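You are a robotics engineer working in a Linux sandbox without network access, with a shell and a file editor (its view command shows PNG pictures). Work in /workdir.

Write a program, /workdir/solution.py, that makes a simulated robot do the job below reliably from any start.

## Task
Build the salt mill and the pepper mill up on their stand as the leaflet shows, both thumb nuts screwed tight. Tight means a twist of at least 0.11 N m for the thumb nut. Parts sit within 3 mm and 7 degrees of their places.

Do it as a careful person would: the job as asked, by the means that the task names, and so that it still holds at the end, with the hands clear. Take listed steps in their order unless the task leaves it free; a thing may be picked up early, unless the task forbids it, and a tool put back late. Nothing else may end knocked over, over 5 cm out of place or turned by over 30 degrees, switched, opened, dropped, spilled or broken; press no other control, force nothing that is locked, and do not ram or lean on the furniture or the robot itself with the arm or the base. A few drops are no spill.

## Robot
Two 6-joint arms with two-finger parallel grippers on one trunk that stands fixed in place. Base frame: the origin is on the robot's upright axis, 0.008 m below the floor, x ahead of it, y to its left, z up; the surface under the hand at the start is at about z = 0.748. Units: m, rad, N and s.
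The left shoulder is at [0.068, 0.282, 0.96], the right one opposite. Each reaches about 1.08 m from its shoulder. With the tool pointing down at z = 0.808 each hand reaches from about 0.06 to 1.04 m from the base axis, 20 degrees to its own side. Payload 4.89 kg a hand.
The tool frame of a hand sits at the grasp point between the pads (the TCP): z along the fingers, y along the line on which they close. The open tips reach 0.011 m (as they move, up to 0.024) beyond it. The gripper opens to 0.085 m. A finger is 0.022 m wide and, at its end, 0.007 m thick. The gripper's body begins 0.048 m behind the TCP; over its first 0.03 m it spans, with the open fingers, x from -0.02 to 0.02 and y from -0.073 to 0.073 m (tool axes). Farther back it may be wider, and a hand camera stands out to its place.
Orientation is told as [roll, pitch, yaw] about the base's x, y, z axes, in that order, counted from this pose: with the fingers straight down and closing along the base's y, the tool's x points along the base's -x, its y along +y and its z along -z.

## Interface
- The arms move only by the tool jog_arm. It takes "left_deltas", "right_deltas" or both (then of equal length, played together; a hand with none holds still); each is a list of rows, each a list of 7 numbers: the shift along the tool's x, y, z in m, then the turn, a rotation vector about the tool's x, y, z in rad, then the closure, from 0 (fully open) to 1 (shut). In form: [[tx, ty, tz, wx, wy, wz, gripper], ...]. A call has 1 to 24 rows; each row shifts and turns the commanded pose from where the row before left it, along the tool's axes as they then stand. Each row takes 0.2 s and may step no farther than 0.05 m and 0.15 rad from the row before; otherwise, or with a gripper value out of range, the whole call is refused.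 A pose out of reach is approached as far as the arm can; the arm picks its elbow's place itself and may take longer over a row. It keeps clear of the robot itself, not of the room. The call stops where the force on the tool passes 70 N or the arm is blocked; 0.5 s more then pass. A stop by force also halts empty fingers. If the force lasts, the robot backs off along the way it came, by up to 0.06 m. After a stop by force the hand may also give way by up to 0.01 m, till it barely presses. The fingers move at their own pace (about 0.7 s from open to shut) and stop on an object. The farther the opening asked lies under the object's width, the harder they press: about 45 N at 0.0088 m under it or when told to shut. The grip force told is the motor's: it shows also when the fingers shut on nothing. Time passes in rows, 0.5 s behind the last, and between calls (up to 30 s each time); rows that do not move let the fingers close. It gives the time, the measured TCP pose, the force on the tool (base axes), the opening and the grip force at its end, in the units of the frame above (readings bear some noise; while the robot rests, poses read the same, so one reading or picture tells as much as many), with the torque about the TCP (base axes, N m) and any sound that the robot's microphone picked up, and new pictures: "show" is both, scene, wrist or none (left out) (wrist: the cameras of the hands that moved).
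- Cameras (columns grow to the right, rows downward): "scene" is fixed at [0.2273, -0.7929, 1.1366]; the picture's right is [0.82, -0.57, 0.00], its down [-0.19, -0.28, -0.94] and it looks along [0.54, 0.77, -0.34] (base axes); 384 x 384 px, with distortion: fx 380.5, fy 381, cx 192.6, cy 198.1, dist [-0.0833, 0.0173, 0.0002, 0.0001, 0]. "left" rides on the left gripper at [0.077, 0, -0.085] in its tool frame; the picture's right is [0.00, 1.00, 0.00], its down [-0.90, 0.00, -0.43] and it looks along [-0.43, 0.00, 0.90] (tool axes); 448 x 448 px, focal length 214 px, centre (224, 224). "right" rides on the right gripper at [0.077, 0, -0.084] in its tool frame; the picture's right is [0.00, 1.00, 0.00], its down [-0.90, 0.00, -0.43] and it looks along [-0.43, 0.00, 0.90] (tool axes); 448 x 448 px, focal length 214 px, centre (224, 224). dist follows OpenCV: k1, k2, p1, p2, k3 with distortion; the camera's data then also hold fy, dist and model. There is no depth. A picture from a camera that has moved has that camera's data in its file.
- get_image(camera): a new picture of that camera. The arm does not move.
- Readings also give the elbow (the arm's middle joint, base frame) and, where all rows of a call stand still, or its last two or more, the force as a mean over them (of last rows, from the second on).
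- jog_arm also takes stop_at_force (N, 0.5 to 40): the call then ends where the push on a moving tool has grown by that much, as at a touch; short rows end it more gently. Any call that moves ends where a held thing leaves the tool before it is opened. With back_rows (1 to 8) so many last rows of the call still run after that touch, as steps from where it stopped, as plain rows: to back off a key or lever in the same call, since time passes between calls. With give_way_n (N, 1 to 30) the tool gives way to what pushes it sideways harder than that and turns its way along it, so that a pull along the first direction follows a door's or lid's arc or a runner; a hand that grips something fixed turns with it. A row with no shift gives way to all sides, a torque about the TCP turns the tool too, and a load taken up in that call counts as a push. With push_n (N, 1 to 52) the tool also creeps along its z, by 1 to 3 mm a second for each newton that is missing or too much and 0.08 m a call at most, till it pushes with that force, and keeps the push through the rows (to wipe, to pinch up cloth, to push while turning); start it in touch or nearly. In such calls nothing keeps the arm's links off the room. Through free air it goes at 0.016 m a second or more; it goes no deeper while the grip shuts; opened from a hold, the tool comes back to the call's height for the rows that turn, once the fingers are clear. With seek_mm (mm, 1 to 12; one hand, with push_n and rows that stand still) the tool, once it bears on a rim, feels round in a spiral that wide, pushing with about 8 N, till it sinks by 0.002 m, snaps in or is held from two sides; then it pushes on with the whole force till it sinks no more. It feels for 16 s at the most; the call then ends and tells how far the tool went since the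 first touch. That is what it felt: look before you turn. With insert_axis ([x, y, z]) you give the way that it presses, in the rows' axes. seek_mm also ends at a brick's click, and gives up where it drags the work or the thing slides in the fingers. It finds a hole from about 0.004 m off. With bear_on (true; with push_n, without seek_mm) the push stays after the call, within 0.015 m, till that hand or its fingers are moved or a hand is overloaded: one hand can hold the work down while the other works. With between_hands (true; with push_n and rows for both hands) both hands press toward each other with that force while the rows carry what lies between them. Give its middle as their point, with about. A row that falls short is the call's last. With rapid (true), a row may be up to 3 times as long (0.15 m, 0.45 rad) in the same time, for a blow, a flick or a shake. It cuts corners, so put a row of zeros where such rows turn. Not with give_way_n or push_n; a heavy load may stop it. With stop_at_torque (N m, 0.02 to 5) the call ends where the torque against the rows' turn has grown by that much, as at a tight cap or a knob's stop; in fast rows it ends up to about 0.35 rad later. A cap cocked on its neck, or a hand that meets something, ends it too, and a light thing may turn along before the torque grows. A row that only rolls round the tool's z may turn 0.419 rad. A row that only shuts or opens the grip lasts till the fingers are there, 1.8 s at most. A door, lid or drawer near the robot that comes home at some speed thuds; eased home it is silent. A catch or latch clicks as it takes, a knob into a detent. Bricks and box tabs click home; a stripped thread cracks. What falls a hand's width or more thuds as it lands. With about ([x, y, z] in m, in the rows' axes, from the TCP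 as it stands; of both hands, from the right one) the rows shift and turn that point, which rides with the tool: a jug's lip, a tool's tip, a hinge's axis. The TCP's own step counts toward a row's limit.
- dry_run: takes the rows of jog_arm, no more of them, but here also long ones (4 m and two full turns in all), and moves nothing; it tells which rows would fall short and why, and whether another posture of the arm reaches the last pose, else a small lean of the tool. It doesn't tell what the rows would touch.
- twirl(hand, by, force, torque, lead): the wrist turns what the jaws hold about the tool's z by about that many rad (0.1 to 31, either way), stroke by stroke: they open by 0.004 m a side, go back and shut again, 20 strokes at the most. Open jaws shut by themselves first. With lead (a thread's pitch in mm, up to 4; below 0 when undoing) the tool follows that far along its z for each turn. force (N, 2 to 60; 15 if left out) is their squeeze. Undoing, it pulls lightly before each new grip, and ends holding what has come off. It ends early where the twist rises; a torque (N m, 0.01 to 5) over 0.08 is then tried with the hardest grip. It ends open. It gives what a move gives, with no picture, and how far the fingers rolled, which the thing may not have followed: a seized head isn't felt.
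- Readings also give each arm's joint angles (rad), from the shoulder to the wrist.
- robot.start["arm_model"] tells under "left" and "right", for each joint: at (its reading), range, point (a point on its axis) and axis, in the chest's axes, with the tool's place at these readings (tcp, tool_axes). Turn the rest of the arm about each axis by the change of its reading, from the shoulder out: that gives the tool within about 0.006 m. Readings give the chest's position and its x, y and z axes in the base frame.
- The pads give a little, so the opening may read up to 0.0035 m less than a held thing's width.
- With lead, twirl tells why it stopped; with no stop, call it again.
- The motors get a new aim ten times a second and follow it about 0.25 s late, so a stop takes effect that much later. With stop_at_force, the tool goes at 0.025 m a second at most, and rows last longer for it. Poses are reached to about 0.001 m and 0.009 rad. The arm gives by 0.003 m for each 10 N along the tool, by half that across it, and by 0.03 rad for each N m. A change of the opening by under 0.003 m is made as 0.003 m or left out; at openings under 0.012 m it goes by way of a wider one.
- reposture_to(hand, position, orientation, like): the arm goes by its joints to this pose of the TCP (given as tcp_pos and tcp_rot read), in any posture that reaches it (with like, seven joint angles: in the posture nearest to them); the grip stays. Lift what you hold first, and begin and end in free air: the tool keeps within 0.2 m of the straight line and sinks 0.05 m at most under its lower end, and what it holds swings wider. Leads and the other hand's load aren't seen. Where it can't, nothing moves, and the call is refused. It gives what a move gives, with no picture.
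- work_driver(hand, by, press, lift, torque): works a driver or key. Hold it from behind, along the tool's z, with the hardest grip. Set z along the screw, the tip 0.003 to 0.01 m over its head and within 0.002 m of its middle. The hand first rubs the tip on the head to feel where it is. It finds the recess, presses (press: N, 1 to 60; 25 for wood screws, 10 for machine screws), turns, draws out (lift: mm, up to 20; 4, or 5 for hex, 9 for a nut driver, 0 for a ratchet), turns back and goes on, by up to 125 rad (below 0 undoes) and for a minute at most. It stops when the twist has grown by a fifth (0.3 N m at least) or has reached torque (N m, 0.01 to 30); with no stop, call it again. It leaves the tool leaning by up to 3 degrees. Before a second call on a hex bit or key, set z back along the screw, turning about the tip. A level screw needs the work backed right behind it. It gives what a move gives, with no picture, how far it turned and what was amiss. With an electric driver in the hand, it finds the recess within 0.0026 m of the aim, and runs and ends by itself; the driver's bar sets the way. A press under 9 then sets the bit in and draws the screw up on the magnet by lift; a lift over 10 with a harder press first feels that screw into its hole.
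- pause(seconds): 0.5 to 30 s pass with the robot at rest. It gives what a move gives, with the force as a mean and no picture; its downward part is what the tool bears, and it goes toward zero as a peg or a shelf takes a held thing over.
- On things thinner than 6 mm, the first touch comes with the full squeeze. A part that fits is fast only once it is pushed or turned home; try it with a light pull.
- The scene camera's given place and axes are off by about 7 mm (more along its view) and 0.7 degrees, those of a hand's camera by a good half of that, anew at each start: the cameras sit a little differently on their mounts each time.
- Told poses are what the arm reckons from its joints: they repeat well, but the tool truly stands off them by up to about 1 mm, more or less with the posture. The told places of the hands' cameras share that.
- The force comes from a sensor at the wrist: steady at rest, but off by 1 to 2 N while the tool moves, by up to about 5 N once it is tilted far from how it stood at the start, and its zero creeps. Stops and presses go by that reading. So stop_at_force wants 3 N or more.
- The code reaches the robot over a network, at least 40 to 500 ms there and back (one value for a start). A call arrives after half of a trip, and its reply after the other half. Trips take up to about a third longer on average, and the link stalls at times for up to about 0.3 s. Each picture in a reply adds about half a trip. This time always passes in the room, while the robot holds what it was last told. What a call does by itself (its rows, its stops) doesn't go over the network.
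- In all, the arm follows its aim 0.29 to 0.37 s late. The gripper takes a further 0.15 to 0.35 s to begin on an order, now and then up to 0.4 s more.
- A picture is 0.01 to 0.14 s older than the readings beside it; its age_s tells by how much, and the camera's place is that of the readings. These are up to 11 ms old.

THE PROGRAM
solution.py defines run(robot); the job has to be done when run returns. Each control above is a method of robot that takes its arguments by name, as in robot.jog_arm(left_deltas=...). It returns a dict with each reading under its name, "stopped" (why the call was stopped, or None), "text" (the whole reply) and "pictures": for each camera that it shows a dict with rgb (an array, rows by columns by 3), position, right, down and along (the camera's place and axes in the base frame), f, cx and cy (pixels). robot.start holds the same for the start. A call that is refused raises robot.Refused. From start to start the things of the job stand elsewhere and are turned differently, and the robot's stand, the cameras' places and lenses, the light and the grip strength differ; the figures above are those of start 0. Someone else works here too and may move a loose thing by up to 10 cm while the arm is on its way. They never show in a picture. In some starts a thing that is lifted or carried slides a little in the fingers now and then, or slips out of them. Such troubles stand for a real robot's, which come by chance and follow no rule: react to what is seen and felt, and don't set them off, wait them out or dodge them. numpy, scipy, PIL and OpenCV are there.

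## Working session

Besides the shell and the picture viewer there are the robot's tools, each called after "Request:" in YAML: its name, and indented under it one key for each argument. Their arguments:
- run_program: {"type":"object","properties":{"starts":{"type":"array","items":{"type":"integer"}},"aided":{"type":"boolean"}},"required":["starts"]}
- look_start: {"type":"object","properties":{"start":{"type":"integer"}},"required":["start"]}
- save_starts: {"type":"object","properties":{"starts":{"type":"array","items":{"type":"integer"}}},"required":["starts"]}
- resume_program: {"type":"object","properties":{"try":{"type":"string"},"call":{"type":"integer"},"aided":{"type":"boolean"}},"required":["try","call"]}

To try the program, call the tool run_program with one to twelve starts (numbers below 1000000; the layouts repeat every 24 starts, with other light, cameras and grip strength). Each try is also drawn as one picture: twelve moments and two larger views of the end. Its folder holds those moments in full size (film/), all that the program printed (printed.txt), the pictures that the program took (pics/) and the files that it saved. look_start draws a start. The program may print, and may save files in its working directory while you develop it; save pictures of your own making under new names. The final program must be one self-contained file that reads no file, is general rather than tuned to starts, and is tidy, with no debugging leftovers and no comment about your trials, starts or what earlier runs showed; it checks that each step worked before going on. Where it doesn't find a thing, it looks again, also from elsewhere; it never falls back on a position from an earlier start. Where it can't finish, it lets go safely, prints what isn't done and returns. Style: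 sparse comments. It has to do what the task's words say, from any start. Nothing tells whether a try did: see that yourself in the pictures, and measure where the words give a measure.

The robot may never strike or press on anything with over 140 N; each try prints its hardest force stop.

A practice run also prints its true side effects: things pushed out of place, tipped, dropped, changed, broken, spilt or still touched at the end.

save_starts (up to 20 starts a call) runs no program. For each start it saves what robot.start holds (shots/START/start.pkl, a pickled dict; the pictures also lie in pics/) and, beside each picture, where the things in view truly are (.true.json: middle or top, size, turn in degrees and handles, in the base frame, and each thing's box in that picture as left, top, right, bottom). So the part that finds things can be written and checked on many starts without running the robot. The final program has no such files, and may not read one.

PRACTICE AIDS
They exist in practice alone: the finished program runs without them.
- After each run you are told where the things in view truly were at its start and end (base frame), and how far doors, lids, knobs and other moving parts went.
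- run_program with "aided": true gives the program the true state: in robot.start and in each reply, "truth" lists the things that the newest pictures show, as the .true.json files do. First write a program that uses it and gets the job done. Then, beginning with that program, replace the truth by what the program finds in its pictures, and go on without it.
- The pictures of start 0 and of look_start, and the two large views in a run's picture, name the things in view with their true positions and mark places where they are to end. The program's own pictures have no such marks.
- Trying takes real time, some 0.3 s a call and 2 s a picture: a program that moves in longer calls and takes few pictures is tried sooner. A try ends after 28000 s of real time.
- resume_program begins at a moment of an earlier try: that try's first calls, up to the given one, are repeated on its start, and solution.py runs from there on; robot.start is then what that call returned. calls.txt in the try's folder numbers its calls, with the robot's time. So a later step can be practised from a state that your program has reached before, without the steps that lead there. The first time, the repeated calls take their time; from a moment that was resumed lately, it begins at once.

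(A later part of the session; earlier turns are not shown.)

```bash
cd /workdir && cat src/d_parts.py src/e_world.py
```

```text
# ---------------------------------------------------------------- parts

class Shape:
    """A turned part. Its profile gives radius and height in mm, up the outside and down the bore."""

    def __init__(self, profile, tilts, bulk=200):
        corners = np.array(profile, float) * MM
        self.radius, self.height = corners.max(0)
        self.corners, self.spacing = corners, np.sqrt(self.radius * .3 * MM)
        sides = np.roll(corners, -1, 0) - corners
        self.normals = unit(sides[:, ::-1] * [1, -1])
        self.solid = np.zeros((600, 120), np.uint8)
        cv2.fillPoly(self.solid, [np.round(corners * 4e3 + [0, 1]).astype(np.int32)], 1)
        rims = [(i, a) for i, (r, _) in enumerate(corners)
                for a in np.linspace(0, 2 * np.pi, round(np.sqrt(r * self.radius) * 7 / self.spacing), False)]
        self.rim_of, self.rim_way = np.array([i for i, _ in rims]), heading(np.array([a for _, a in rims]))
        self.sharp = dot(self.normals, np.roll(self.normals, 1, 0))[self.rim_of] < .825
        counts = np.maximum(np.round(norm(sides) / self.spacing), 1).astype(int)
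        self.side_of = np.repeat(np.arange(len(sides)), counts)
        self.dots, self.runs = dashes(list(zip(corners, corners + sides)), self.spacing)
        self.bulk = bulk * MM
        span = np.hypot(self.radius, self.height / 2)
        self.poses = np.array([heading(a) * np.sin(t) + UP * np.cos(t) for t in np.radians(tilts) for a in
                               np.linspace(0, 2 * np.pi, max(1, round(np.sin(t) * (6 + 600 * span))), False)])
        self.sketches = None

    def rest_height(self, axis):
        """How high the middle lies over the ground."""
        up = axis[..., 2:]
        return (self.corners[:, 0] * np.sqrt(abs(1 - up ** 2)) - (self.corners[:, 1] - self.height / 2) * up).max(-1)

    def sketch(self, way, poses):
        """A few outline points and tangents about the middle, for each axis, as seen from this way."""
        if self.sketches is None:
            middle, self.sketches = UP * self.height / 2, []
            for angle in np.linspace(.01, np.pi - .01, 46):
                points, tangents, _ = self.outline(middle + .3 * np.array([np.sin(angle), 0, np.cos(angle)]))
                few = spread_out((points - middle) @ turn([0, angle, 0])[:, :2], 32)
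                self.sketches.append([points[few] - middle, tangents[few]])
            self.sketches = np.array(self.sketches)
        aside = unit(np.cross(poses, way))
        axes = np.stack([np.cross(aside, poses), aside, poses], 1)
        index = np.round(np.arccos(np.clip(poses @ way, -1, 1)) / np.pi * 45).astype(int)
        return self.sketches[index].swapaxes(0, 1) @ axes

    def in_sight(self, points, eye):
        steps = np.geomspace(2.5 * MM, np.hypot(self.height, 2 * self.radius), 24)[:, None, None]
        path = points + steps * unit(eye - points)
        r, z = np.round(norm(path[..., :2]) * 4e3).astype(int), np.round(path[..., 2] * 4e3).astype(int)
        return ~self.solid[np.clip(z + 1, 0, 599), np.minimum(r, 119)].any(0)

    def outline(self, eye):
        """Points, tangents and surface normals of the outlines and sharp rims seen from the eye."""
        rim = spun(self.corners[self.rim_of], self.rim_way)
        flanks = [spun(self.normals[self.rim_of - k], self.rim_way) for k in (0, 1)]
        a, b = (dot(flank, eye - rim) > 0 for flank in flanks)
        found = [np.array([rim, np.cross(UP, self.rim_way), unit(sum(flanks))])[:, (a != b) | (a & self.sharp)]]
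        normals = self.normals[self.side_of]
        graze = dot(normals, self.dots - [0, eye[2]]) / (normals[:, 0] * norm(eye[:2]) + 1e-12)
        for side in (-1, 1):
            way = heading(np.arctan2(eye[1], eye[0]) + side * np.arccos(np.clip(graze, -1, 1)))
            found.append(np.array([spun(v, way) for v in (self.dots, self.runs, normals)])[:, abs(graze) < 1])
        found = np.hstack(found)
        return found[:, self.in_sight(found[0] + .5 * MM * found[2], eye)]

    def skin(self, eye):
        """Points that show the part's colour to the eye."""
        way = heading(np.arctan2(eye[1], eye[0]) + np.arange(10) * np.pi / 5)[:, None]
        normals = self.normals[self.side_of]
        points, normals = (spun(v[(self.dots[:, 1] < self.bulk) & (normals[:, 0] > -.1)], way) for v in (self.dots, normals))
        facing = dot(normals, unit(eye - points))
        keep = facing >= min(.4, facing.max())
        seen = self.in_sight(points[keep], eye)
        return points[keep][seen | ~seen.any()]


def spread_out(points, count):
    chosen, gap = [], norm(points - points.mean(0)) + 1
    for _ in range(count):
        chosen.append(gap.argmax())
        gap = np.minimum(gap, norm(points - points[chosen[-1]]))
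    return chosen


def spun(profile, way):
    return profile[..., :1] * way + profile[..., 1:] * UP


SHAPES = {
    'shaft': Shape([(4.5, 0), (12.2, 0), (12.2, 8), (6.7, 18.6), (2.8, 18.6), (2.8, 133), (0, 133), (0, 8), (4.5, 8)],
                   (0, 94), 18),
    'ring': Shape([(13.5, 0), (23.2, 0), (23.2, 3.6), (17.9, 3.6), (17.9, 19), (10, 19)], (0, 25, 108, 180)),
    'spring': Shape([(3.8, 0), (5.4, 0), (5.4, 21), (3.8, 21)], (0, 90)),
    'bush': Shape([(3.3, 0), (8.3, 0), (8.3, 10.5), (3.3, 10.5)], (0, 90)),
    'body': Shape([(18.5, 0), (23.3, 0), (23.3, 20), (21.5, 34), (19.6, 50), (20.4, 64), (23.1, 84), (14, 84),
                   (14, 17), (18.5, 17)], (0, 90, 180)),
    'guide': Shape([(3.3, 0), (13, 0), (13, 5.5), (17.8, 5.5), (17.8, 14), (3.3, 14)], (0, 20, 42, 90, 180)),
    'head': Shape([(18.5, 0), (22.5, 0), (23.7, 7), (23.7, 18), (22.2, 24), (19, 29), (13, 33), (3.3, 33),
                   (3.3, 9), (18.5, 9)], (0, 20, 180)),
    'nut': Shape([(3.8, 0), (8.7, 0), (10.8, 3), (10.8, 13.2), (7.5, 17.5), (0, 17.5), (0, 14), (3, 14)],
                 (0, 90, 130, 180)),
}


# Tints against the stand's slate; where there are two, the salt mill's comes first.
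TINTS = {'shaft': [(.65, .15, .07), (-.2, .22, .1)], 'ring': [(1.15, .1, .04), (-.1, .05, .04)],
         'spring': [(.42, .15, .08)], 'bush': [(.1, 1.05, .85)], 'body': [(.6, .52, .19), (-.25, .72, .33)],
         'guide': [(-.25, .02, .02)], 'head': [(1, .45, .15), (-.28, .47, .28)], 'nut': [(.55, .14, .07)]}
USUAL_FIT = dict(shaft=.55, ring=.78, spring=.48, bush=.75, body=.72, guide=.8, head=.76, nut=.6)


class Part:
    """A part's pose: its middle, and its axis from bottom to top."""

    def __init__(self, kind, middle, axis, scale):
        self.kind, self.shape, self.scale = kind, SHAPES[kind], scale
        self.middle, self.axis = np.array(middle, float), unit(axis)
        self.radius, self.height = self.shape.radius * scale, self.shape.height * scale
        self.yaw, self.tint, self.rating = None, np.zeros(3), 0.

    @property
    def foot(self):
        return self.middle - self.axis * self.height / 2

    @property
    def axes(self):
        return np.array([*across(self.axis), self.axis])

    @property
    def upright(self):
        return self.axis[2] > .9999

    def moved(self, shift, rotation):
        return Part(self.kind, shift + rotation @ self.middle, rotation @ self.axis, self.scale)

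    def distance(self, points):
        along = (points - self.middle) @ self.axis
        radial = np.sqrt(abs(dot(points - self.middle, points - self.middle) - along ** 2)) - self.radius
        along = abs(along) - self.height / 2
        return np.hypot(np.maximum(radial, 0), np.maximum(along, 0)) + np.minimum(np.maximum(radial, along), 0)

    def hull(self):
        corners = self.shape.corners[cv2.convexHull(np.float32(self.shape.corners), returnPoints=False)[:, 0]]
        points = spun(corners, heading(np.arange(12) * np.pi / 6)[:, None]).reshape(-1, 3)
        return self.foot + points @ self.axes * self.scale

    def outline(self, eye):
        axes = self.axes
        points, tangents, _ = self.shape.outline(axes @ (eye - self.foot) / self.scale) @ axes
        return self.foot + points * self.scale, tangents

    def skin(self, eye):
        axes = self.axes
        return self.foot + self.shape.skin(axes @ (eye - self.foot) / self.scale) @ axes * self.scale

    def settle(self, views, reaches, resting=True):
        """Draws the outline onto the pictures' edges; a resting part only slides and turns."""
        for reach in reaches:
            found, (level_way, rising_way) = [], across(self.axis)
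            for view in views:
                points, tangents = self.outline(view.place)
                slope, offset, trust = view.match(points, tangents, reach, .6)
                twist = np.cross(points - self.middle, slope)
                found.append(np.c_[slope, twist @ level_way, twist @ rising_way, offset, trust])
            found = np.vstack(found)
            stiffness = np.array([200, 200, 200, 3, 3.])
            if resting:
                stiffness[2:4 + (abs(self.axis[2]) > .999)] = 1e6
            step = robust_step(found[:, :5], found[:, 5], found[:, 6], stiffness, 0, reach / 2.5)
            self.middle += step[:3]
            self.axis = turn(step[3] * level_way + step[4] * rising_way) @ self.axis
        return self

    def rate(self, views):
        """Notes how well the pictures' edges follow the outline, and the part's colour against grey."""
        outlines = [self.outline(view.place) for view in views]
        fit, seen = np.hstack([view.agreement(*outline) for view, outline in zip(views, outlines)])
        bulk = (np.vstack([points for points, _ in outlines]) - self.foot) @ self.axis < self.shape.bulk * self.scale
        self.fit = min((fit * seen)[some].sum() / max(seen[some].sum(), .5 * some.sum(), 1) + bonus
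                       for some, bonus in ((bulk | True, 0), (bulk, .1)))
        tints = []
        for view in views:
            uv = view.project(self.skin(view.place))
            if view.shows(uv).any():
                tints.append(np.median(view.tint(uv)[view.shows(uv)], 0) - view.mount.grey)
        self.tint = np.median(tints, 0) if tints else np.zeros(3)
        usual = np.array(TINTS[self.kind])
        oddness = norm((self.tint - usual) / ([.3, .05, .03] + usual * [0, .3, .2])).min()
        self.rating = self.fit / USUAL_FIT[self.kind] - .12 * max(oddness - 2, 0) - .05 * (self.axis[2] < .9999)
        return self


def best_views(views, point, count):
    return sorted((v for v in views if v.shows(v.project(point))), key=lambda v: norm(v.place - point))[:count]


def likeness(kind, views, poses, middles, offsets, scale, step):
    """Edge agreement for each pose (an axis and a middle) when shifted by each of the offsets."""
    total = 0
    for view in views:
        way = view.place - middles.mean(0)
        points, tangents = SHAPES[kind].sketch(unit(way), poses)
        points = middles[:, None] + points * scale
        wanted = np.float32(doubled(view.trace(points, tangents)[1])).reshape(len(poses), -1, 1)
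        x, y, z = (np.float32((points - view.place) @ a)[:, None] + np.float32(offsets @ a)[:, None]
                   for a in view.axes.T)
        u, v = ((float(view.f) * w / z + float(m)).reshape(len(poses), -1) for w, m in zip((x, y), view.middle))
        seen = cv2.remap(view.grain(min(round(.5 * step * view.f / norm(way)), 3)), u, v, cv2.INTER_NEAREST)
        total = total + (seen.reshape(len(poses), len(offsets), -1) @ wanted)[..., 0] / points.shape[1]
    return total / len(views)


def lattice(span, step, dimensions):
    ticks = np.arange(step / 2 - span, span, step)
    return np.array(np.meshgrid(*[ticks] * dimensions)).reshape(dimensions, -1).T


def resting_guesses(kind, views, spot, room, span, step):
    """For each pose in which a part can rest, its best score and middle near the spot."""
    shape, grounds = SHAPES[kind], room.ground(spot[:2] + lattice(span, step, 2))
    offsets = grounds - grounds.mean(0)
    middles = grounds.mean(0) + UP * shape.rest_height(shape.poses)[:, None] * room.scale
    scores = likeness(kind, views, shape.poses, middles, offsets, room.scale, step)
    return scores.max(1), middles + offsets[scores.argmax(1)]


def leaning_guess(part, views):
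    """The best pose near this one for a part that leans on something."""
    step = min(1.5 * MM, part.radius / 5)
    pitch = 2.4 * step / np.hypot(part.radius, part.height / 2)
    turns = lattice(6 * pitch, pitch, 2)
    poses = turn(turns[norm(turns) < 6 * pitch] @ across(part.axis)) @ part.axis
    offsets = lattice(3.5 * step, step, 3) * [1, 1, 2]
    scores = likeness(part.kind, views, poses, part.middle[None], offsets, part.scale, step)
    i, k = np.unravel_index(scores.argmax(), scores.shape)
    return Part(part.kind, part.middle + offsets[k], poses[i], part.scale)


def examine(kind, views, spot, room, span=.02):
    """The pose of a part of this kind near the spot that best explains the pictures."""
    poses = SHAPES[kind].poses
    scores, middles = resting_guesses(kind, views, spot, room, span, min(.003, SHAPES[kind].radius / 4))
    found, tilts = [], np.round(poses[:, 2], 3)
    for tilt in np.unique(tilts):
        order = [i for i in np.argsort(-scores) if tilts[i] == tilt]
        opposite = [i for i in order if level(poses[i]) @ poses[order[0]] < -.01]
        found += [Part(kind, middles[i], poses[i], room.scale).settle(views, (4, 3, 2)).rate(views)
                  for i in order[:1] + opposite[:1] if scores[i] > .6 * scores.max() or i == 0]
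    for part in found:
        part.rating -= .3 * (.5 < part.axis[2] < .9999 and not room.props(part))
    best = max(found, key=lambda part: part.rating)
    if kind == 'shaft' and best.upright or not room.props(best):
        return best
    leaning = leaning_guess(best, views).settle(views, (3, 2, 2), False).rate(views)
    leaning.rating -= .03 if kind in ('guide', 'head') else .12
    return leaning if leaning.rating > best.rating and leaning.axis[2] < .995 else best


# ---------------------------------------------------------------- the table and what is on it

ORDER = ('shaft', 'ring', 'spring', 'bush', 'body', 'guide', 'head', 'nut')
MILLS = ('salt', 'pepper')
LEVELS = dict(shaft=0, ring=0, spring=18.6, bush=39.6, body=3.6, guide=82.1, head=87.6, nut=120.6)
WORK_WIDTH, WORK_DEPTH = .62, .76


class Room:
    def __init__(self, views, stand):
        self.stand, self.scale = stand, stand.scale
        self.table = stand.top[2] - STAND_TOP * self.scale
        self.leaflet, (self.wall, self.front) = spot_backdrop(views, self.table, stand)
        self.leftward = np.cross(self.front, UP)
        self.boards, self.pins, self.loose = [], [], []
        self.mills = {mill: [] for mill in MILLS}

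    def home(self, kind, mill):
        rise = LEVELS[kind] * MM + SHAPES[kind].height / 2
        return Part(kind, self.stand.seat(mill) + UP * rise * self.scale, UP, self.scale)

    def things(self):
        return self.loose + self.mills['salt'] + self.mills['pepper']

    def ground(self, places):
        points = np.c_[places, np.full(len(places), self.table)]
        for slab in self.boards + [self.stand]:
            points[slab.distance(points) < 0, 2] = slab.top[2]
        return points

    def tiles(self, around, radius, step):
        """Points on the ground where a part could be."""
        offsets = lattice(radius, step, 2)
        points = self.ground(around[:2] + offsets[norm(offsets) < radius])
        depth = (points - self.wall) @ self.front
        return points[(self.leaflet.distance(points) > -step / 2) & (depth > .04) & (depth < WORK_DEPTH)
                      & (abs((points - self.stand.top) @ self.leftward) < WORK_WIDTH)]

    def distance(self, points, ignore=(), ground=True):
        """How far the points are from everything; exact up to 0.09 m."""
        flat = points.reshape(-1, 3)
        low, high = flat.min(0) - .17, flat.max(0) + .17
        gap = np.minimum((points - self.wall) @ self.front - .02,
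                         WORK_WIDTH + .07 - (points - self.stand.top) @ self.leftward)
        near = [p for p in self.things() if p not in ignore and (p.middle > low).all() and (p.middle < high).all()]
        for thing in near + [self.leaflet] + ground * (self.boards + self.pins + [self.stand]):
            gap = np.minimum(gap, thing.distance(points))
        return np.minimum(gap, points[..., 2] - self.table) if ground else gap

    def props(self, part):
        """Whether there is anything that this part could lean on."""
        hull = part.middle + (part.hull() - part.middle) * 1.15
        return np.ptp(self.ground(hull[:, :2])[:, 2]) > 0 or any(
            thing.distance(hull).min() < 0 for thing in self.things() + self.pins + [self.leaflet]
            if thing.distance(part.middle) > 0)

    def taken(self, part):
        """Whether something known already fills this part's place."""
        core = part.middle + part.axis * part.height * np.array([[-.4], [0], [.4]])
        pegs = [norm(level(part.middle - self.stand.seat(mill))) < .012 for mill in MILLS]
        fixed = [slab.distance(part.hull()).min() < -.006 for slab in self.boards + [self.stand, self.leaflet]]
        return any(pegs + fixed + [thing.distance(core).min() < .3 * part.radius for thing in self.things()])

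    def candidates(self, kind, views, tiles, count):
        """The likeliest parts of a kind on these tiles, best first."""
        step, guesses, found = .004 if SHAPES[kind].radius > .015 else .04 / 15, [], []
        for tile in tiles:
            near = best_views(views, tile, 4)
            patch = self.ground(tile[:2] + lattice(.03, .003, 2)) + UP * .01
            if near and np.mean([norm(sample(v.grain(), v.project(patch))) > .5 for v in near]) > .03:
                scores, middles = resting_guesses(kind, near, tile, self, .02, step)
                scores[0] += .05
                i = scores.argmax()
                guesses.append((scores[i], Part(kind, middles[i], SHAPES[kind].poses[i], self.scale), near))
        guesses = sorted((g for g in guesses if not self.taken(g[1])), key=lambda g: -g[0])[:8 * count]
        rough = [(part.settle(near, (3,)).rate(near), near) for _, part, near in guesses]
        for part, near in sorted(rough, key=lambda pair: -pair[0].rating):
            if len(found) < count and all(other.distance(part.middle) > .003 for other in found):
                found.append(examine(kind, best_views(views, part.middle, 5) or near, part.middle, self, .012))
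        return sorted(found, key=lambda part: -part.rating)
```

```bash
cd /workdir && cat src/f_arm.py src/g_plan.py
```

```text
# ---------------------------------------------------------------- arms

UPPER_ARM, FOREARM, STRETCH, ROLL_LIMIT = .425, .392, .8, 2.95
GRAIN = 1.2 * MM
YAWS = np.arange(24) * np.pi / 12


def finger_points(shut, spread):
    """Corners of the room that the fingers take between these two openings."""
    tip, inner, outer = tip_reach(shut), shut / 2, spread / 2 + .007
    points = [(x, y, tip - z) for x in (-.011, 0, .011) for y in (inner, outer) for z in (0, .012, .026)]
    points += [(x, outer + .007, tip - z) for x in (-.008, .008) for z in (.006, .02, .036)]
    return np.array([(x, side * y, z) for x, y, z in points for side in (-1, 1)])


def hand_balls(width):
    """Balls (x, y, z, radius) that hold the gripper behind its fingers, and the camera."""
    h, tip = width / 2 / MM, tip_reach(width) / MM
    half = [(x, y, z, 12) for x in (-10, 10)
            for y, z in ((h + 12, tip - 46), (h + 24, tip - 50), (h / 2 + 41, tip / 2 - 62), (60, -74))]
    half += [(0, 12, -68, 22), (0, 30, -88, 26), (-42, 6, -102, 23)]
    middle = [(83, 0, -100, 23), (55, 0, -118, 18)] + [(0, 0, -z, 46) for z in (125, 160, 200, 242)]
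    return np.array(half + [(x, -y, z, r) for x, y, z, r in half] + middle) * MM


def carried(points, tcps, tools):
    return tcps[:, None] + points @ tools.swapaxes(1, 2)


class Arm:
    def __init__(self, robot, name):
        self.robot, self.name, self.side = robot, name, 1 if name == 'left' else -1
        self.shoulder = np.array([.06, .42 * self.side, .96])
        self.rest = np.array([.33, .38 * self.side, 1.05])
        self.mount, self.closure, self.held = Mount(), 0., None
        self.read(robot.start)

    def read(self, reply):
        self.reply, self.stopped = reply, reply.get('stopped')
        self.tcp, self.width = np.array(reply[self.name + '_tcp_pos']), reply[self.name + '_width']
        self.tool = Rotation.from_euler('xyz', reply[self.name + '_tcp_rot']).as_matrix() @ TOOL_DOWN
        self.roll = -self.side * reply[self.name + '_joint angles'][-1]

    def load(self):
        return self.held.moved(self.tcp, self.tool)

    def picture(self):
        picture = self.robot.get_image(camera=self.name)['pictures'][self.name]
        return View(picture, self.mount, self.tcp, self.tool, self.width)

    def wrist(self, tcps, ways):
        """The last joint's place, the axis of the elbow and that of the middle wrist joint."""
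        centre = tcps - .242 * ways
        x, y, _ = (centre - self.shoulder).T
        hinge = heading(np.arctan2(y, x) + self.side * np.arcsin(np.minimum(.134 / np.hypot(x, y), 1)) + np.pi / 2)
        return centre, hinge, unit(np.cross(ways, hinge))

    def rolls(self, tcps, tools):
        out = self.wrist(tcps, tools[..., 2])[2]
        return np.arctan2(dot(out, tools[..., 1]), -dot(out, tools[..., 0]))

    def links(self, tcps, tools, strain=0.):
        """Points along the wrist and forearm, and whether the poses are in reach."""
        centre, hinge, out = self.wrist(tcps, tools[..., 2])
        knuckle = centre - .1 * out
        end = knuckle + self.side * .134 * hinge
        span, way = norm(end - self.shoulder)[:, None], unit(end - self.shoulder)
        along = (span ** 2 + UPPER_ARM ** 2 - FOREARM ** 2) / (2 * span)
        elbow = self.shoulder + way * along + np.cross(way, hinge) * np.sqrt(np.maximum(UPPER_ARM ** 2 - along ** 2, 0))
        points = [centre - .04 * tools[..., 2], knuckle - .02 * out, (knuckle + end) / 2]
        points += [end + (elbow - end) * k for k in (0, .15, .3, .5)]
        in_reach = (span[:, 0] < STRETCH + strain) & (centre[:, 0] > .27 - strain)
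        return np.stack(points, 1), in_reach

    def reaches(self, tcps, tools):
        return self.links(tcps, tools)[1] & (abs(self.rolls(tcps, tools)) < ROLL_LIMIT)

    def body_gap(self, distance, tcps, tools, width):
        balls = hand_balls(width)
        return np.minimum((distance(carried(balls[:, :3], tcps, tools)) - balls[:, 3]).min(1),
                          distance(self.links(tcps, tools)[0]).min(1) - .06)

    def gap(self, room, tcps, tools):
        points = finger_points(self.width, self.width)
        if self.held:
            points = np.vstack([points, self.held.hull()])
        return np.minimum(room.distance(carried(points, tcps, tools)).min(1),
                          self.body_gap(room.distance, tcps, tools, self.width))

    def jog(self, rows, **options):
        rows = [[*map(float, row), float(self.closure)] for row in rows]
        for first in range(0, len(rows), 24):
            self.read(self.robot.jog_arm(**{self.name + '_deltas': rows[first:first + 24]}, **options))
            if self.held and ('left the tool' in (self.stopped or '') or self.width < .002):
                raise Slipped(f'the {self.held.kind} slipped out of the fingers')
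            if self.stopped and not options:
                raise Trouble(self.stopped)
            if self.stopped:
                return

    def open_to(self, width):
        self.closure = np.clip(1 - width / FULL_OPEN, 0, 1)
        self.jog(np.zeros((2, 6)))

    def sweep(self, start, tcp, tool):
        """Poses from start to the goal, on which the last joint stays within its range."""
        first, last = self.roll + wrap(self.rolls(start, self.tool) - self.roll), self.rolls(tcp, tool)
        least = int(max(norm(tcp - start) / .045, abs(last - first) / .3)) + 1
        for count in range(least, least + 60):
            k = np.linspace(0, 1, count + 1)[:, None]
            tcps, ways = start + k * (tcp - start), unit(self.tool[:, 2] + k * (tool - self.tool)[:, 2])
            out, rolls = self.wrist(tcps, ways)[2], first + k * (last - first)
            x = -np.cos(rolls) * out - np.sin(rolls) * np.cross(ways, out)
            tools = np.stack([x, np.cross(ways, x), ways], -1)
            tools[0] = self.tool
            if norm(turn_vector(tools[:-1].swapaxes(1, 2) @ tools[1:])).max() < .145:
                return tcps, tools
        raise Trouble('the arm is not in the posture that its moves are planned for')

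    def over(self, tcp, tool, height, inward):
        """Where a climb from the pose to this height ends, drawn in as far as the reach demands."""
        top = np.r_[tcp[:2], max(tcp[2], height)]
        tops = top + (inward + np.arange(0, .05, .005)[:, None]) * unit(level(self.shoulder * [1, .5, 1] - tcp))
        return tops[self.links(tops, tool[None], .01)[1].argmax()] if height > tcp[2] else top

    def go(self, tcp, tool, height=0., inward=0.):
        """Moves to the pose by way of this height."""
        def climb(low, high):
            first = (high - low) * UP if norm(level(high - low)) < MM else UP * min(.07, high[2] - low[2])
            return [first, high - low - first]

        start, end = self.over(self.tcp, self.tool, height, inward), self.over(tcp, tool, height, inward)
        tcps, tools = self.sweep(start, end, tool)
        back = tools[:-1].swapaxes(1, 2)
        rows = [row for leg in climb(self.tcp, start) for row in straight(leg @ self.tool)]
        rows += [*np.c_[(back @ np.diff(tcps, axis=0)[..., None])[..., 0], turn_vector(back @ tools[1:])], np.zeros(6)]
        self.jog(rows + [row for leg in climb(tcp, end)[::-1] for row in straight(-leg @ tool)])

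    def travel(self, room, tcp, tool):
        """Moves to the pose on the lowest way that keeps clear of everything."""
        heights, ways = np.arange(min(self.tcp[2], tcp[2]), max(room.table + .42, tcp[2] + .02), .015), []
        for way in [(height, inward) for inward in (0, .06, .14) for height in heights]:
            tcps, tools = self.sweep(self.over(self.tcp, self.tool, *way), self.over(tcp, tool, *way), tool)
            halfway = (tcps[1:] + tcps[:-1]) / 2, (tools[1:] + tools[:-1]) / 2
            gap = min(self.gap(room, tcps, tools).min(), self.gap(room, *halfway).min())
            ways.append((gap - .01 * (not self.links(tcps, tools, .012)[1].all()), way))
            if ways[-1][0] > .016 + way[1] / 3:
                break
        gap, way = max(ways)
        if gap < 0:
            raise Trouble('there is no clear way for the arm')
        self.go(tcp, tool, *way)

    def shift(self, by, pace=.045, **options):
        self.jog(straight(by @ self.tool, pace) or np.zeros((1, 6)), **options)

    def trim(self, tcp, tool, about=np.zeros(3)):
        """Takes out what is left of the error, as it counts at the point about (tool axes)."""
        for _ in range(3):
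            twist = turn_vector(self.tool.T @ tool)
            twist *= abs(twist) > .011
            error = (tcp + tool @ about - self.tcp) @ self.tool - turn(twist) @ about
            row = np.r_[np.round(error / GRAIN) * GRAIN, twist].clip(-.028, .028)
            if not row.any():
                return
            self.jog([row, np.zeros(6)])

    def lower(self, height, pace, force=4):
        """Goes down to this height; tells how far above it a touch came."""
        if self.tcp[2] > height:
            self.shift(UP * (height - self.tcp[2]), pace, stop_at_force=force)
        return self.tcp[2] - height


def straight(by, pace=.045):
    count = int(np.ceil(norm(by) / pace - 1e-3))
    return [np.r_[by / count, 0, 0, 0]] * count + [np.zeros(6)] if count else []


# ---------------------------------------------------------------- grasps

# Width, stretch of the side to hold, lowest point for the fingers (all mm), and leans of the hand to fit it.
HOLDS = dict(shaft=(5.8, 100, 131, 95, (0, .2, .4)), ring=(36, 5, 18.5, 4.6, (.62,)),
             spring=(10.5, 2, 20, 2, (.45, .55)), bush=(16.2, .5, 10.5, -6, (.4, .5, .62)),
             body=(45.5, 74, 84, 60, (0, .2, .4)), guide=(35.8, 6, 14, 6.3, (0, .2, .4)),
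             head=(46.6, 5, 21, 2, (0, .2, .4)), nut=(21.7, 3, 13.5, 2.5, (0,)))
REVERSIBLE = ('spring', 'bush')
TILT_LIMIT = 1.02
LEANS = np.array([0, .2, .35, .5, .6, .7, .8, .95, 1.2, 1.4, 1.7, 2, 2.2, 2.4, 2.55])
SETTLES_FROM = dict(shaft=0, ring=.3, spring=0, bush=.5, body=0, guide=.3, head=.2, nut=.25)


class Grasp:
    """A hand's pose on a part; lean is the angle between the fingers and the part's downward axis."""

    def __init__(self, arm, part, tcp, tool, lean, spread, merit):
        self.arm, self.tcp, self.tool, self.lean, self.spread, self.merit = arm, tcp, tool, lean, spread, merit
        self.width = HOLDS[part.kind][0] * MM * part.scale
        self.held = part.moved(-tcp @ tool, tool.T)


def hold_places(part, lean, floor):
    """Places of the finger tips (along the part, across it) and how well the pads hold there."""
    _, low, high, _ = np.array(HOLDS[part.kind][:4]) * MM * part.scale
    up, aside = np.mgrid[low - .014:high:.0012, -.009:.0091:.003 if part.upright else .001].reshape(2, -1)
    side = np.linspace(low, high, 21) - up[:, None]
    x = aside[:, None] * np.cos(lean) - side * np.sin(lean)
    z = aside[:, None] * np.sin(lean) + side * np.cos(lean)
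    depth = np.minimum(.011 - abs(x), np.minimum(z + .0005, .036 - z))
    contact = np.clip(depth / .003, 0, 1).mean(1) * (high - low)
    keep = (contact > .002) & (depth.max(1) > .0025) & (up - .011 * abs(np.sin(lean)) >= floor)
    return up[keep], aside[keep], np.log(contact[keep] / .01) + 50 * depth.max(1)[keep] - 25 * abs(aside[keep])


def grasps(room, arms, part, leans, floor=-1., centred=False):
    """The best clear grasps on the part for each arm and lean, best first."""
    width, found = HOLDS[part.kind][0] * MM * part.scale, []
    frames = part.axes.T @ turn(UP * YAWS[:, None])
    for lean in leans:
        tools = frames @ aimed(0, lean)
        usable = np.flatnonzero((tools[:, 2, 2] < -np.cos(TILT_LIMIT)) & (abs(tools[:, 2, 1]) < .2))
        up, aside, hold = hold_places(part, lean, floor)
        i, k = (a.ravel() for a in np.meshgrid(usable, np.flatnonzero((abs(aside) < 1e-6) | (not centred))))
        if not len(i):
            continue
        tools = tools[i]
        tcps = (part.foot + up[k, None] * part.axis + aside[k, None] * frames[i, :, 0]
                - tip_reach(width) * tools[..., 2])
        for spread in (width + .016, width + .008):
            tips = carried(finger_points(width, spread), tcps, tools)
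            fingers = np.minimum(room.distance(tips, [part]), room.distance(tips, [part], False) - .002).min(1)
            merit = (hold[k] + np.log(np.clip(fingers, 1e-4, .003) / .003) / 2 + 30 * (spread - width)
                     + 2 * (-tools[:, 2, 2] - 1) - abs(tools[:, 2, 1]))
            for arm in arms:
                clear = np.flatnonzero((fingers > .0004) & arm.reaches(tcps, tools) & arm.reaches(tcps + UP * .07, tools))
                if not len(clear):
                    continue
                gap = arm.body_gap(room.distance, tcps[clear], tools[clear], spread)
                total = (merit[clear] + 20 * np.minimum(gap, .015)
                         - .05 * abs(arm.rolls(tcps[clear], tools[clear]) - arm.roll)
                         - .6 * norm(level(arm.tcp - part.middle)))
                total[gap < .002] = -np.inf
                for j in np.argsort(-total)[:3]:
                    if gap[j] >= .002:
                        found.append(Grasp(arm, part, tcps[clear[j]], tools[clear[j]], lean, spread, total[j]))
    return sorted(found, key=lambda grasp: -grasp.merit)


def setting(room, arm, held, width, middle, tools, rise, ignore=()):
    """The best of these ways to turn the hand for setting what it holds down at middle, or None."""
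    tcps = middle - tools @ held.middle
    gap = np.minimum(arm.body_gap(lambda points: room.distance(points, ignore), tcps, tools, width + .012),
                     room.distance(carried(finger_points(width, width + .012), tcps, tools), ignore, False).min(1))
    usable = (gap > .002) & arm.reaches(tcps, tools) & arm.reaches(tcps + UP * rise, tools)
    merit = np.where(usable, 40 * np.minimum(gap, .025) - .1 * abs(arm.rolls(tcps, tools) - arm.roll), -np.inf)
    return (tcps[merit.argmax()], tools[merit.argmax()]) if usable.any() else None


def mill_setting(room, arm, held, width, mill, yaws=YAWS):
    home = room.home(held.kind, mill)
    tools = turn(UP * yaws[:, None]) @ swing(TOOL_DOWN @ held.axis, UP) @ TOOL_DOWN
    return setting(room, arm, held, width, home.middle, tools, entry_height(room, home, mill) + .02, room.mills[mill])


def entry_height(room, home, mill):
    """How far above its home a part meets the peg or the shaft."""
    top = PEG_TOP - SEAT if home.kind == 'shaft' else SHAPES['shaft'].height
    return room.stand.seat(mill)[2] + top * room.scale - home.foot[2]


def free_spots(room, arms, ignore=()):
    """Roomy places on the table that both hands reach, best first."""
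    spots = room.tiles(room.stand.top, .3, .02)
    spots = spots[(spots[:, 2] == room.table) & ((spots - room.wall) @ room.front < WORK_DEPTH - .1)]
    slabs = np.min([slab.distance(spots) for slab in room.boards + [room.stand]], 0)
    space = np.minimum(room.distance(spots + UP * .01, ignore, False), slabs + .01)
    far = np.max([norm(level(spots - arm.shoulder)) for arm in arms], 0)
    merit = np.minimum(space, .1) - np.maximum(far - .8, 0) - .3 * np.maximum(.53 - spots[:, 0], 0) - .05 * far
    return spots[[i for i in np.argsort(-merit) if space[i] > .045][:60:3]]


def can_raise(room, arm, middle, axes, height):
    """Whether the hand has room to stand up a part that lies along each of these axes."""
    yaws = turn(UP * np.arctan2(axes[:, 1], axes[:, 0])[:, None])
    tcps, able = middle + level(axes) * (height / 2 + .03) + UP * .02, False
    for tools in (yaws @ aimed(np.pi, .6), yaws @ aimed(0, -.95)):
        able |= arm.reaches(tcps, tools) & (arm.body_gap(lambda p: room.distance(p, (), False), tcps, tools, .06) > .01)
    return able & (axes @ room.front > .2)


def table_setting(room, arm, held, width, spots):
    """How to set the held part on the table, upright if that can be, else lying: pose and merit."""
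    lean = np.arctan2(-held.axis[0], -held.axis[2])
    slack = SETTLES_FROM[held.kind]
    tilts = [(share * min(slack, abs(lean)), -share * slack) for share in ((0, .5, 1) if slack else (0,))]
    tilts += [(np.pi / 2, -5)] * int(abs(lean) > 1.1)
    for tilt, merit in tilts:
        slant = lean - np.sign(lean) * tilt
        tools = turn(UP * YAWS[:, None]) @ aimed(0, slant)
        rest = held.shape.rest_height(tools[0] @ held.axis) * held.scale
        fall = max(0, .0015 - rest - ((finger_points(width, width) - held.middle) @ tools[0, 2]).min())
        for spot in spots if abs(slant) < TILT_LIMIT and fall < .0005 + .008 * slack else ():
            good = tools if tilt < 1 else tools[can_raise(room, arm, spot + UP * rest, tools @ held.axis, held.height)]
            pose = setting(room, arm, held, width, spot + UP * (rest + fall), good, .05) if len(good) else None
            if pose:
                return pose, merit - 150 * fall - .8 * slant ** 2
    return None, -np.inf
```

```bash
cd /workdir && cat src/h_job.py
```

```text
# ---------------------------------------------------------------- the job

SURE, LIKELY = .88, .5
TORQUE, LEAD = .18, 1.
PECKS = [(0, 0), (1, 0), (-1, 0), (0, 1), (0, -1), (2, 0), (-2, 0), (1, 1), (-1, -1), (1, -1), (-1, 1), (0, 2), (0, -2)]


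class Job:
    def __init__(self, robot):
        self.robot, self.arms = robot, [Arm(robot, name) for name in HANDS]
        self.room, self.active, self.done = None, None, []

    # looking

    def use(self, arm):
        for other in self.arms:
            if other is not arm and norm(other.tcp - other.rest) > .02:
                other.travel(self.room, other.rest, aimed(0))
        self.active = arm
        return arm

    def look(self, point, distance, leans, earlier=()):
        """A picture of the point from a side that the earlier pictures don't have, or None."""
        tools = np.vstack([turn(UP * YAWS[:, None]) @ aimed(0, lean) for lean in leans])
        sight, options = unit([-.25, 0, 1]), []
        for arm in self.arms:
            for extra in (0, .025, .05, .09, .14):
                tcps = point - tools @ (LENS + sight * (distance + extra))
                merit = (-12 * extra - .12 * abs(arm.rolls(tcps, tools) - arm.roll) - 1.2 * (arm is not self.active)
                         - np.repeat(abs(np.array(leans) - leans[0]), len(YAWS)))
                for view in earlier:
                    merit -= 3 * np.maximum(.9 - norm(tools @ sight - unit(point - view.place)), 0) ** 2 / .9
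                line = point - (tools @ sight)[:, None] * np.linspace(.05, distance, 6)[:, None]
                target = [part for part in self.room.things() if norm(level(part.middle - point)) < .01]
                merit -= 2 * (self.room.distance(line, target, False).min(1) < .01)
                merit[~arm.reaches(tcps, tools) | (arm.gap(self.room, tcps, tools) < .02)] = -np.inf
                options.append((merit.max(), arm, tcps[merit.argmax()], tools[merit.argmax()]))
        merit, arm, tcp, tool = max(options, key=lambda option: option[0])
        if merit == -np.inf:
            return None
        self.use(arm).closure = 0
        arm.travel(self.room, tcp, tool)
        return arm.picture()

    def scan(self, tiles, views):
        """Adds pictures until each of the tiles shows in three of them."""
        def counts():
            return sum(v.shows(v.project(tiles)) & (norm(tiles - v.place) < .5) for v in views) + 0 * tiles[:, 0]

        tries = np.zeros(len(tiles))
        for _ in range(24):
            wanting = np.flatnonzero((counts() < 3) & (tries < 3))
            if not len(wanting):
                break
            first = tiles[wanting[norm(tiles[wanting] - (self.active or self.arms[0]).tcp).argmin()]]
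            group = wanting[norm(tiles[wanting] - first) < .2]
            point = tiles[group].mean(0)
            tries[group] += 1
            view = self.look(point, .3, (0, -.25, .25, .5), best_views(views, point, 3))
            views += [view] * bool(view)
        return views

    def first_look(self):
        views = []
        for arm in self.arms:
            arm.go(np.r_[arm.tcp[:2], max(arm.tcp[2], 1.04)], arm.tool)
        for arm in self.arms:
            arm.go(arm.rest, aimed(0))
        for arm in self.arms:
            for x, y, lean in ((.55, .3, 0), (.68, .42, .05), (.7, .3, .35), (.7, .12, .4), (.69, .2, .1),
                               (.69, .03, .1), (.56, .08, .05)):
                arm.go(np.array([x, y * arm.side, 1.04]), aimed(0, lean))
                views.append(arm.picture())
            arm.go(arm.rest, aimed(0))
            align_to_fingers([view for view in views if view.mount is arm.mount])
        return views

    def survey(self):
        views = self.first_look()
        stand = spot_stand(views, TABLE_GUESS + STAND_TOP, 1.05)
        if stand is None:
            raise Trouble('the stand was not found')
        calibrate(views, stand, (12, 10, 8, 6, 4, 3))
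        self.room = Room(views, stand)
        tiles = self.room.tiles(stand.top, .53, .04)
        self.scan(tiles[abs((tiles - stand.top) @ self.room.front) < .3], views)
        calibrate(views, stand, (4, 3, 2, 2))
        room = self.room = Room(views, stand)
        room.boards = spot_boards(views, room.table, room.scale)
        tiles = room.tiles(stand.top, WORK_WIDTH, .04)
        doubtful = []
        for kind in ('ring', 'body', 'head', 'guide', 'bush', 'shaft', 'nut', 'spring'):
            for part in room.candidates(kind, views, tiles, 5):
                if part.rating < SURE or not self.enrol(part):
                    doubtful.append(part)
        for part in sorted(doubtful, key=lambda part: -part.rating - 10 * part.radius):
            if self.enrol(part):
                self.inspect(part)
        for part in room.loose:
            for board in room.boards:
                if part.kind == 'shaft' and board.distance(part.foot) < .01:
                    part.yaw = board.yaw
                    room.pins += [Slab(part.foot + UP * .01 + heading(board.yaw) * aside * room.scale, 0, (.005, .005))
                                  for aside in (-.066, 0, .066)]

    def enrol(self, part):
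        known = [thing for thing in self.room.things() if thing.kind == part.kind]
        fits = len(known) < 2 and not self.room.taken(part)
        self.room.loose += [part] * fits
        return fits

    def inspect(self, part):
        """Looks closely at a loose part; returns it as it is now, or None if it isn't there."""
        room, views, seen = self.room, [], part
        for count in range(1, 5):
            view = self.look(seen.middle, .15 + part.height / 2, (.4, .2, .6, 0, -.3), views)
            if view is None:
                break
            views.append(view)
            if count > 1:
                found = examine(part.kind, views, seen.middle, room)
                seen = found if found.rating > LIKELY else part
                if found.rating < .3 or found.rating > .98 and found.upright and (part.kind != 'nut' or count > 2):
                    break
        room.loose.remove(part)
        if seen is part or not self.enrol(seen):
            return None
        if norm(seen.middle - part.middle) < .005:
            seen.yaw = part.yaw
        return seen

    def seek(self, kind, spot):
        """Looks for a missing part in ever wider circles."""
        views = []
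        for radius in (.16, .35, 1.2):
            tiles = self.room.tiles(spot, radius, .04)
            for part in self.room.candidates(kind, self.scan(tiles, views), tiles, 4):
                if part.rating > .35 and self.enrol(part):
                    part = self.inspect(part)
                    if part:
                        return part
        raise Trouble(f'a {kind} was not found')

    def find(self, kind, mill):
        """The part for this mill, freshly measured."""
        room, fresh = self.room, None
        for _ in range(6):
            parts = [part for part in room.loose if part.kind == kind]
            if len(parts) < 2 - MILLS.index(mill):
                fresh = self.seek(kind, room.stand.top)
                continue
            if len(TINTS[kind]) > 1:
                part = max(parts, key=lambda part: part.tint[0] - part.tint[2])
            else:
                part = fresh or min(parts, key=lambda part: norm(part.middle - self.active.tcp))
            if part is fresh:
                return part
            fresh = self.inspect(part) or self.seek(kind, part.middle)
        raise Trouble(f'the {kind} could not be told from the other one')

    # handling

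    def pick(self, part, grasp):
        room, arm = self.room, self.use(grasp.arm)
        top = part.hull()[:, 2].max() - (grasp.tcp[2] + finger_points(0, 0) @ grasp.tool[2]).min()
        hover = grasp.tcp + UP * (top + .02)
        arm.closure = 1 - grasp.spread / FULL_OPEN
        arm.travel(room, hover, grasp.tool)
        arm.trim(hover, grasp.tool)
        if arm.lower(grasp.tcp[2], .02, 5) > .002:
            arm.shift(hover - arm.tcp)
            raise Trouble(f'the fingers met something on their way to the {part.kind}')
        arm.trim(grasp.tcp, grasp.tool)
        arm.open_to(0)
        if abs(arm.width - grasp.width + .0005) > .003:
            arm.open_to(grasp.spread)
            arm.shift(hover - arm.tcp)
            raise Trouble(f'the fingers did not close on the {part.kind}')
        held = part.moved(-arm.tcp @ arm.tool, arm.tool.T)
        arm.held = Part(part.kind, held.middle * [1, 0, 1], held.axis * [1, 0, 1], part.scale)
        arm.held.tint = part.tint
        room.loose.remove(part)
        arm.gripped = arm.picture()
        arm.shift(UP * .025, .012)

    def let_go(self, arm, rise):
        arm.held = None
        arm.open_to(arm.width + .012)
        arm.shift(UP * rise, .03)

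    def put_down(self, arm):
        room, held = self.room, arm.held
        pose, _ = table_setting(room, arm, held, arm.width, free_spots(room, self.arms))
        if pose is None:
            raise Trouble(f'there is no place to set the {held.kind} down')
        tcp, tool = pose
        arm.travel(room, tcp + UP * .02, tool)
        arm.trim(tcp + UP * .006, tool)
        arm.lower(tcp[2] - .003, GRAIN, 3)
        part = arm.load()
        part.tint = held.tint
        room.loose.append(part)
        self.let_go(arm, .05)

    def restand(self, part):
        """Stands a part upright where both hands can get at it."""
        room, options = self.room, []
        spots = free_spots(room, self.arms, [part])
        ends = (1, -1) if part.kind in REVERSIBLE else (1,)
        room.loose.remove(part)
        for twin in (Part(part.kind, part.middle, part.axis * end, part.scale) for end in ends):
            room.loose.append(twin)
            found = grasps(room, self.arms, twin, np.r_[LEANS, -LEANS[1:]])
            room.loose.remove(twin)
            for grasp in found:
                if not options or grasp.merit > max(option[0] for option in options):
                    merit = table_setting(room, grasp.arm, grasp.held, grasp.width, spots[:4])[1]
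                    options.append((grasp.merit + merit, twin, grasp))
        room.loose.append(part)
        merit, twin, grasp = max(options + [(-np.inf, None, None)], key=lambda option: option[0])
        if merit == -np.inf:
            raise Trouble(f'no hand can get at the {part.kind}')
        part.axis = twin.axis
        self.pick(part, grasp)
        self.put_down(grasp.arm)

    def yaws(self, part, grasp):
        """The turns of the hand at which the part fits."""
        if part.yaw is None:
            return YAWS
        turned = np.arctan2(-grasp.tool[0, 1], grasp.tool[1, 1]) + self.room.stand.yaw - part.yaw
        return turned + np.arange(4) * np.pi / 2

    def direct_grasp(self, part, mill):
        floor, leans = HOLDS[part.kind][3:]
        for grasp in grasps(self.room, self.arms, part, leans, floor * MM * part.scale, part.kind == 'nut'):
            if mill_setting(self.room, grasp.arm, grasp.held, grasp.width, mill, self.yaws(part, grasp)):
                return grasp
        return None

    def insert(self, arm, mill, yaws):
        room, kind = self.room, arm.held.kind
        home = room.home(kind, mill)
        entry = entry_height(room, home, mill)
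        pose = mill_setting(room, arm, arm.held, arm.width, mill, yaws)
        if pose is None:
            raise Trouble(f'the {mill} mill is out of reach')
        tcp, tool = pose
        arm.travel(room, tcp + UP * (entry + .018), tool)
        arm.trim(tcp + UP * (entry + .005), tool, arm.held.foot)
        self.check_hold(arm, mill)
        goal = tcp[2] + (.0055 * room.scale if kind == 'nut' else 0)
        for peck in PECKS:
            aside = GRAIN * (peck[0] * np.cross(tool[:, 1], UP) + peck[1] * tool[:, 1])
            arm.trim(np.r_[(tcp + aside)[:2], arm.tcp[2]], tool, arm.held.foot)
            for height, pace in ((tcp[2] + entry - .005, .002), (goal + .007, .02), (goal - .004, .002)):
                if arm.lower(height, pace) > .001 and arm.stopped:
                    break
            if arm.tcp[2] - goal < .002:
                return entry
            arm.shift(UP * .003)
        arm.shift(UP * (tcp[2] + entry + .018 - arm.tcp[2]), .01)
        raise Trouble(f'the {kind} did not go on')

    def check_hold(self, arm, mill):
        arm.picture()

    def tighten(self, arm):
        arm.held = None
        for _ in range(7):
            arm.read(self.robot.twirl(hand=arm.name, by=20, force=15, torque=TORQUE, lead=LEAD))
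            if 'torque' in (arm.stopped or ''):
                return
        raise Trouble('the nut did not come tight')

    def fit(self, kind, mill):
        """One go at a part; tells whether it is now in its place."""
        room, part = self.room, self.find(kind, mill)
        grasp = self.direct_grasp(part, mill) if part.upright else None
        if grasp is None:
            self.restand(part)
            return False
        arm = grasp.arm
        self.pick(part, grasp)
        entry = self.insert(arm, mill, self.yaws(part, grasp))
        if kind == 'nut':
            self.tighten(arm)
        room.mills[mill].append(room.home(kind, mill))
        top = max(part.hull()[:, 2].max() for part in room.mills[mill])
        self.let_go(arm, top + .018 - (arm.tcp[2] + finger_points(0, 0) @ arm.tool[2]).min())
        return True

    def recover(self, trouble):
        arm = self.active
        if arm.held and not isinstance(trouble, Slipped):
            try:
                self.put_down(arm)
            except Slipped:
                pass
        if arm.held:
            part = arm.load()
            part.middle[2], part.tint, arm.held = self.room.table + part.height / 2, arm.held.tint, None
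            self.room.loose.append(part)

    def build(self):
        self.survey()
        for kind in ORDER:
            for mill in MILLS:
                for _ in range(9):
                    try:
                        if self.fit(kind, mill):
                            break
                    except Trouble as trouble:
                        print(f'{mill} {kind}: {trouble}')
                        self.recover(trouble)
                else:
                    raise Trouble(f'the {kind} of the {mill} mill could not be fitted')
                self.done.append((kind, mill))


def run(robot):
    job = Job(robot)
    try:
        job.build()
    except (Trouble, robot.Refused) as trouble:
        print('Stopped:', trouble)
    job.use(None)
    missing = [f'{mill} {kind}' for kind in ORDER for mill in MILLS if (kind, mill) not in job.done]
    print('Not done: ' + ', '.join(missing) if missing else 'Both mills are built and their nuts are tight.')
```

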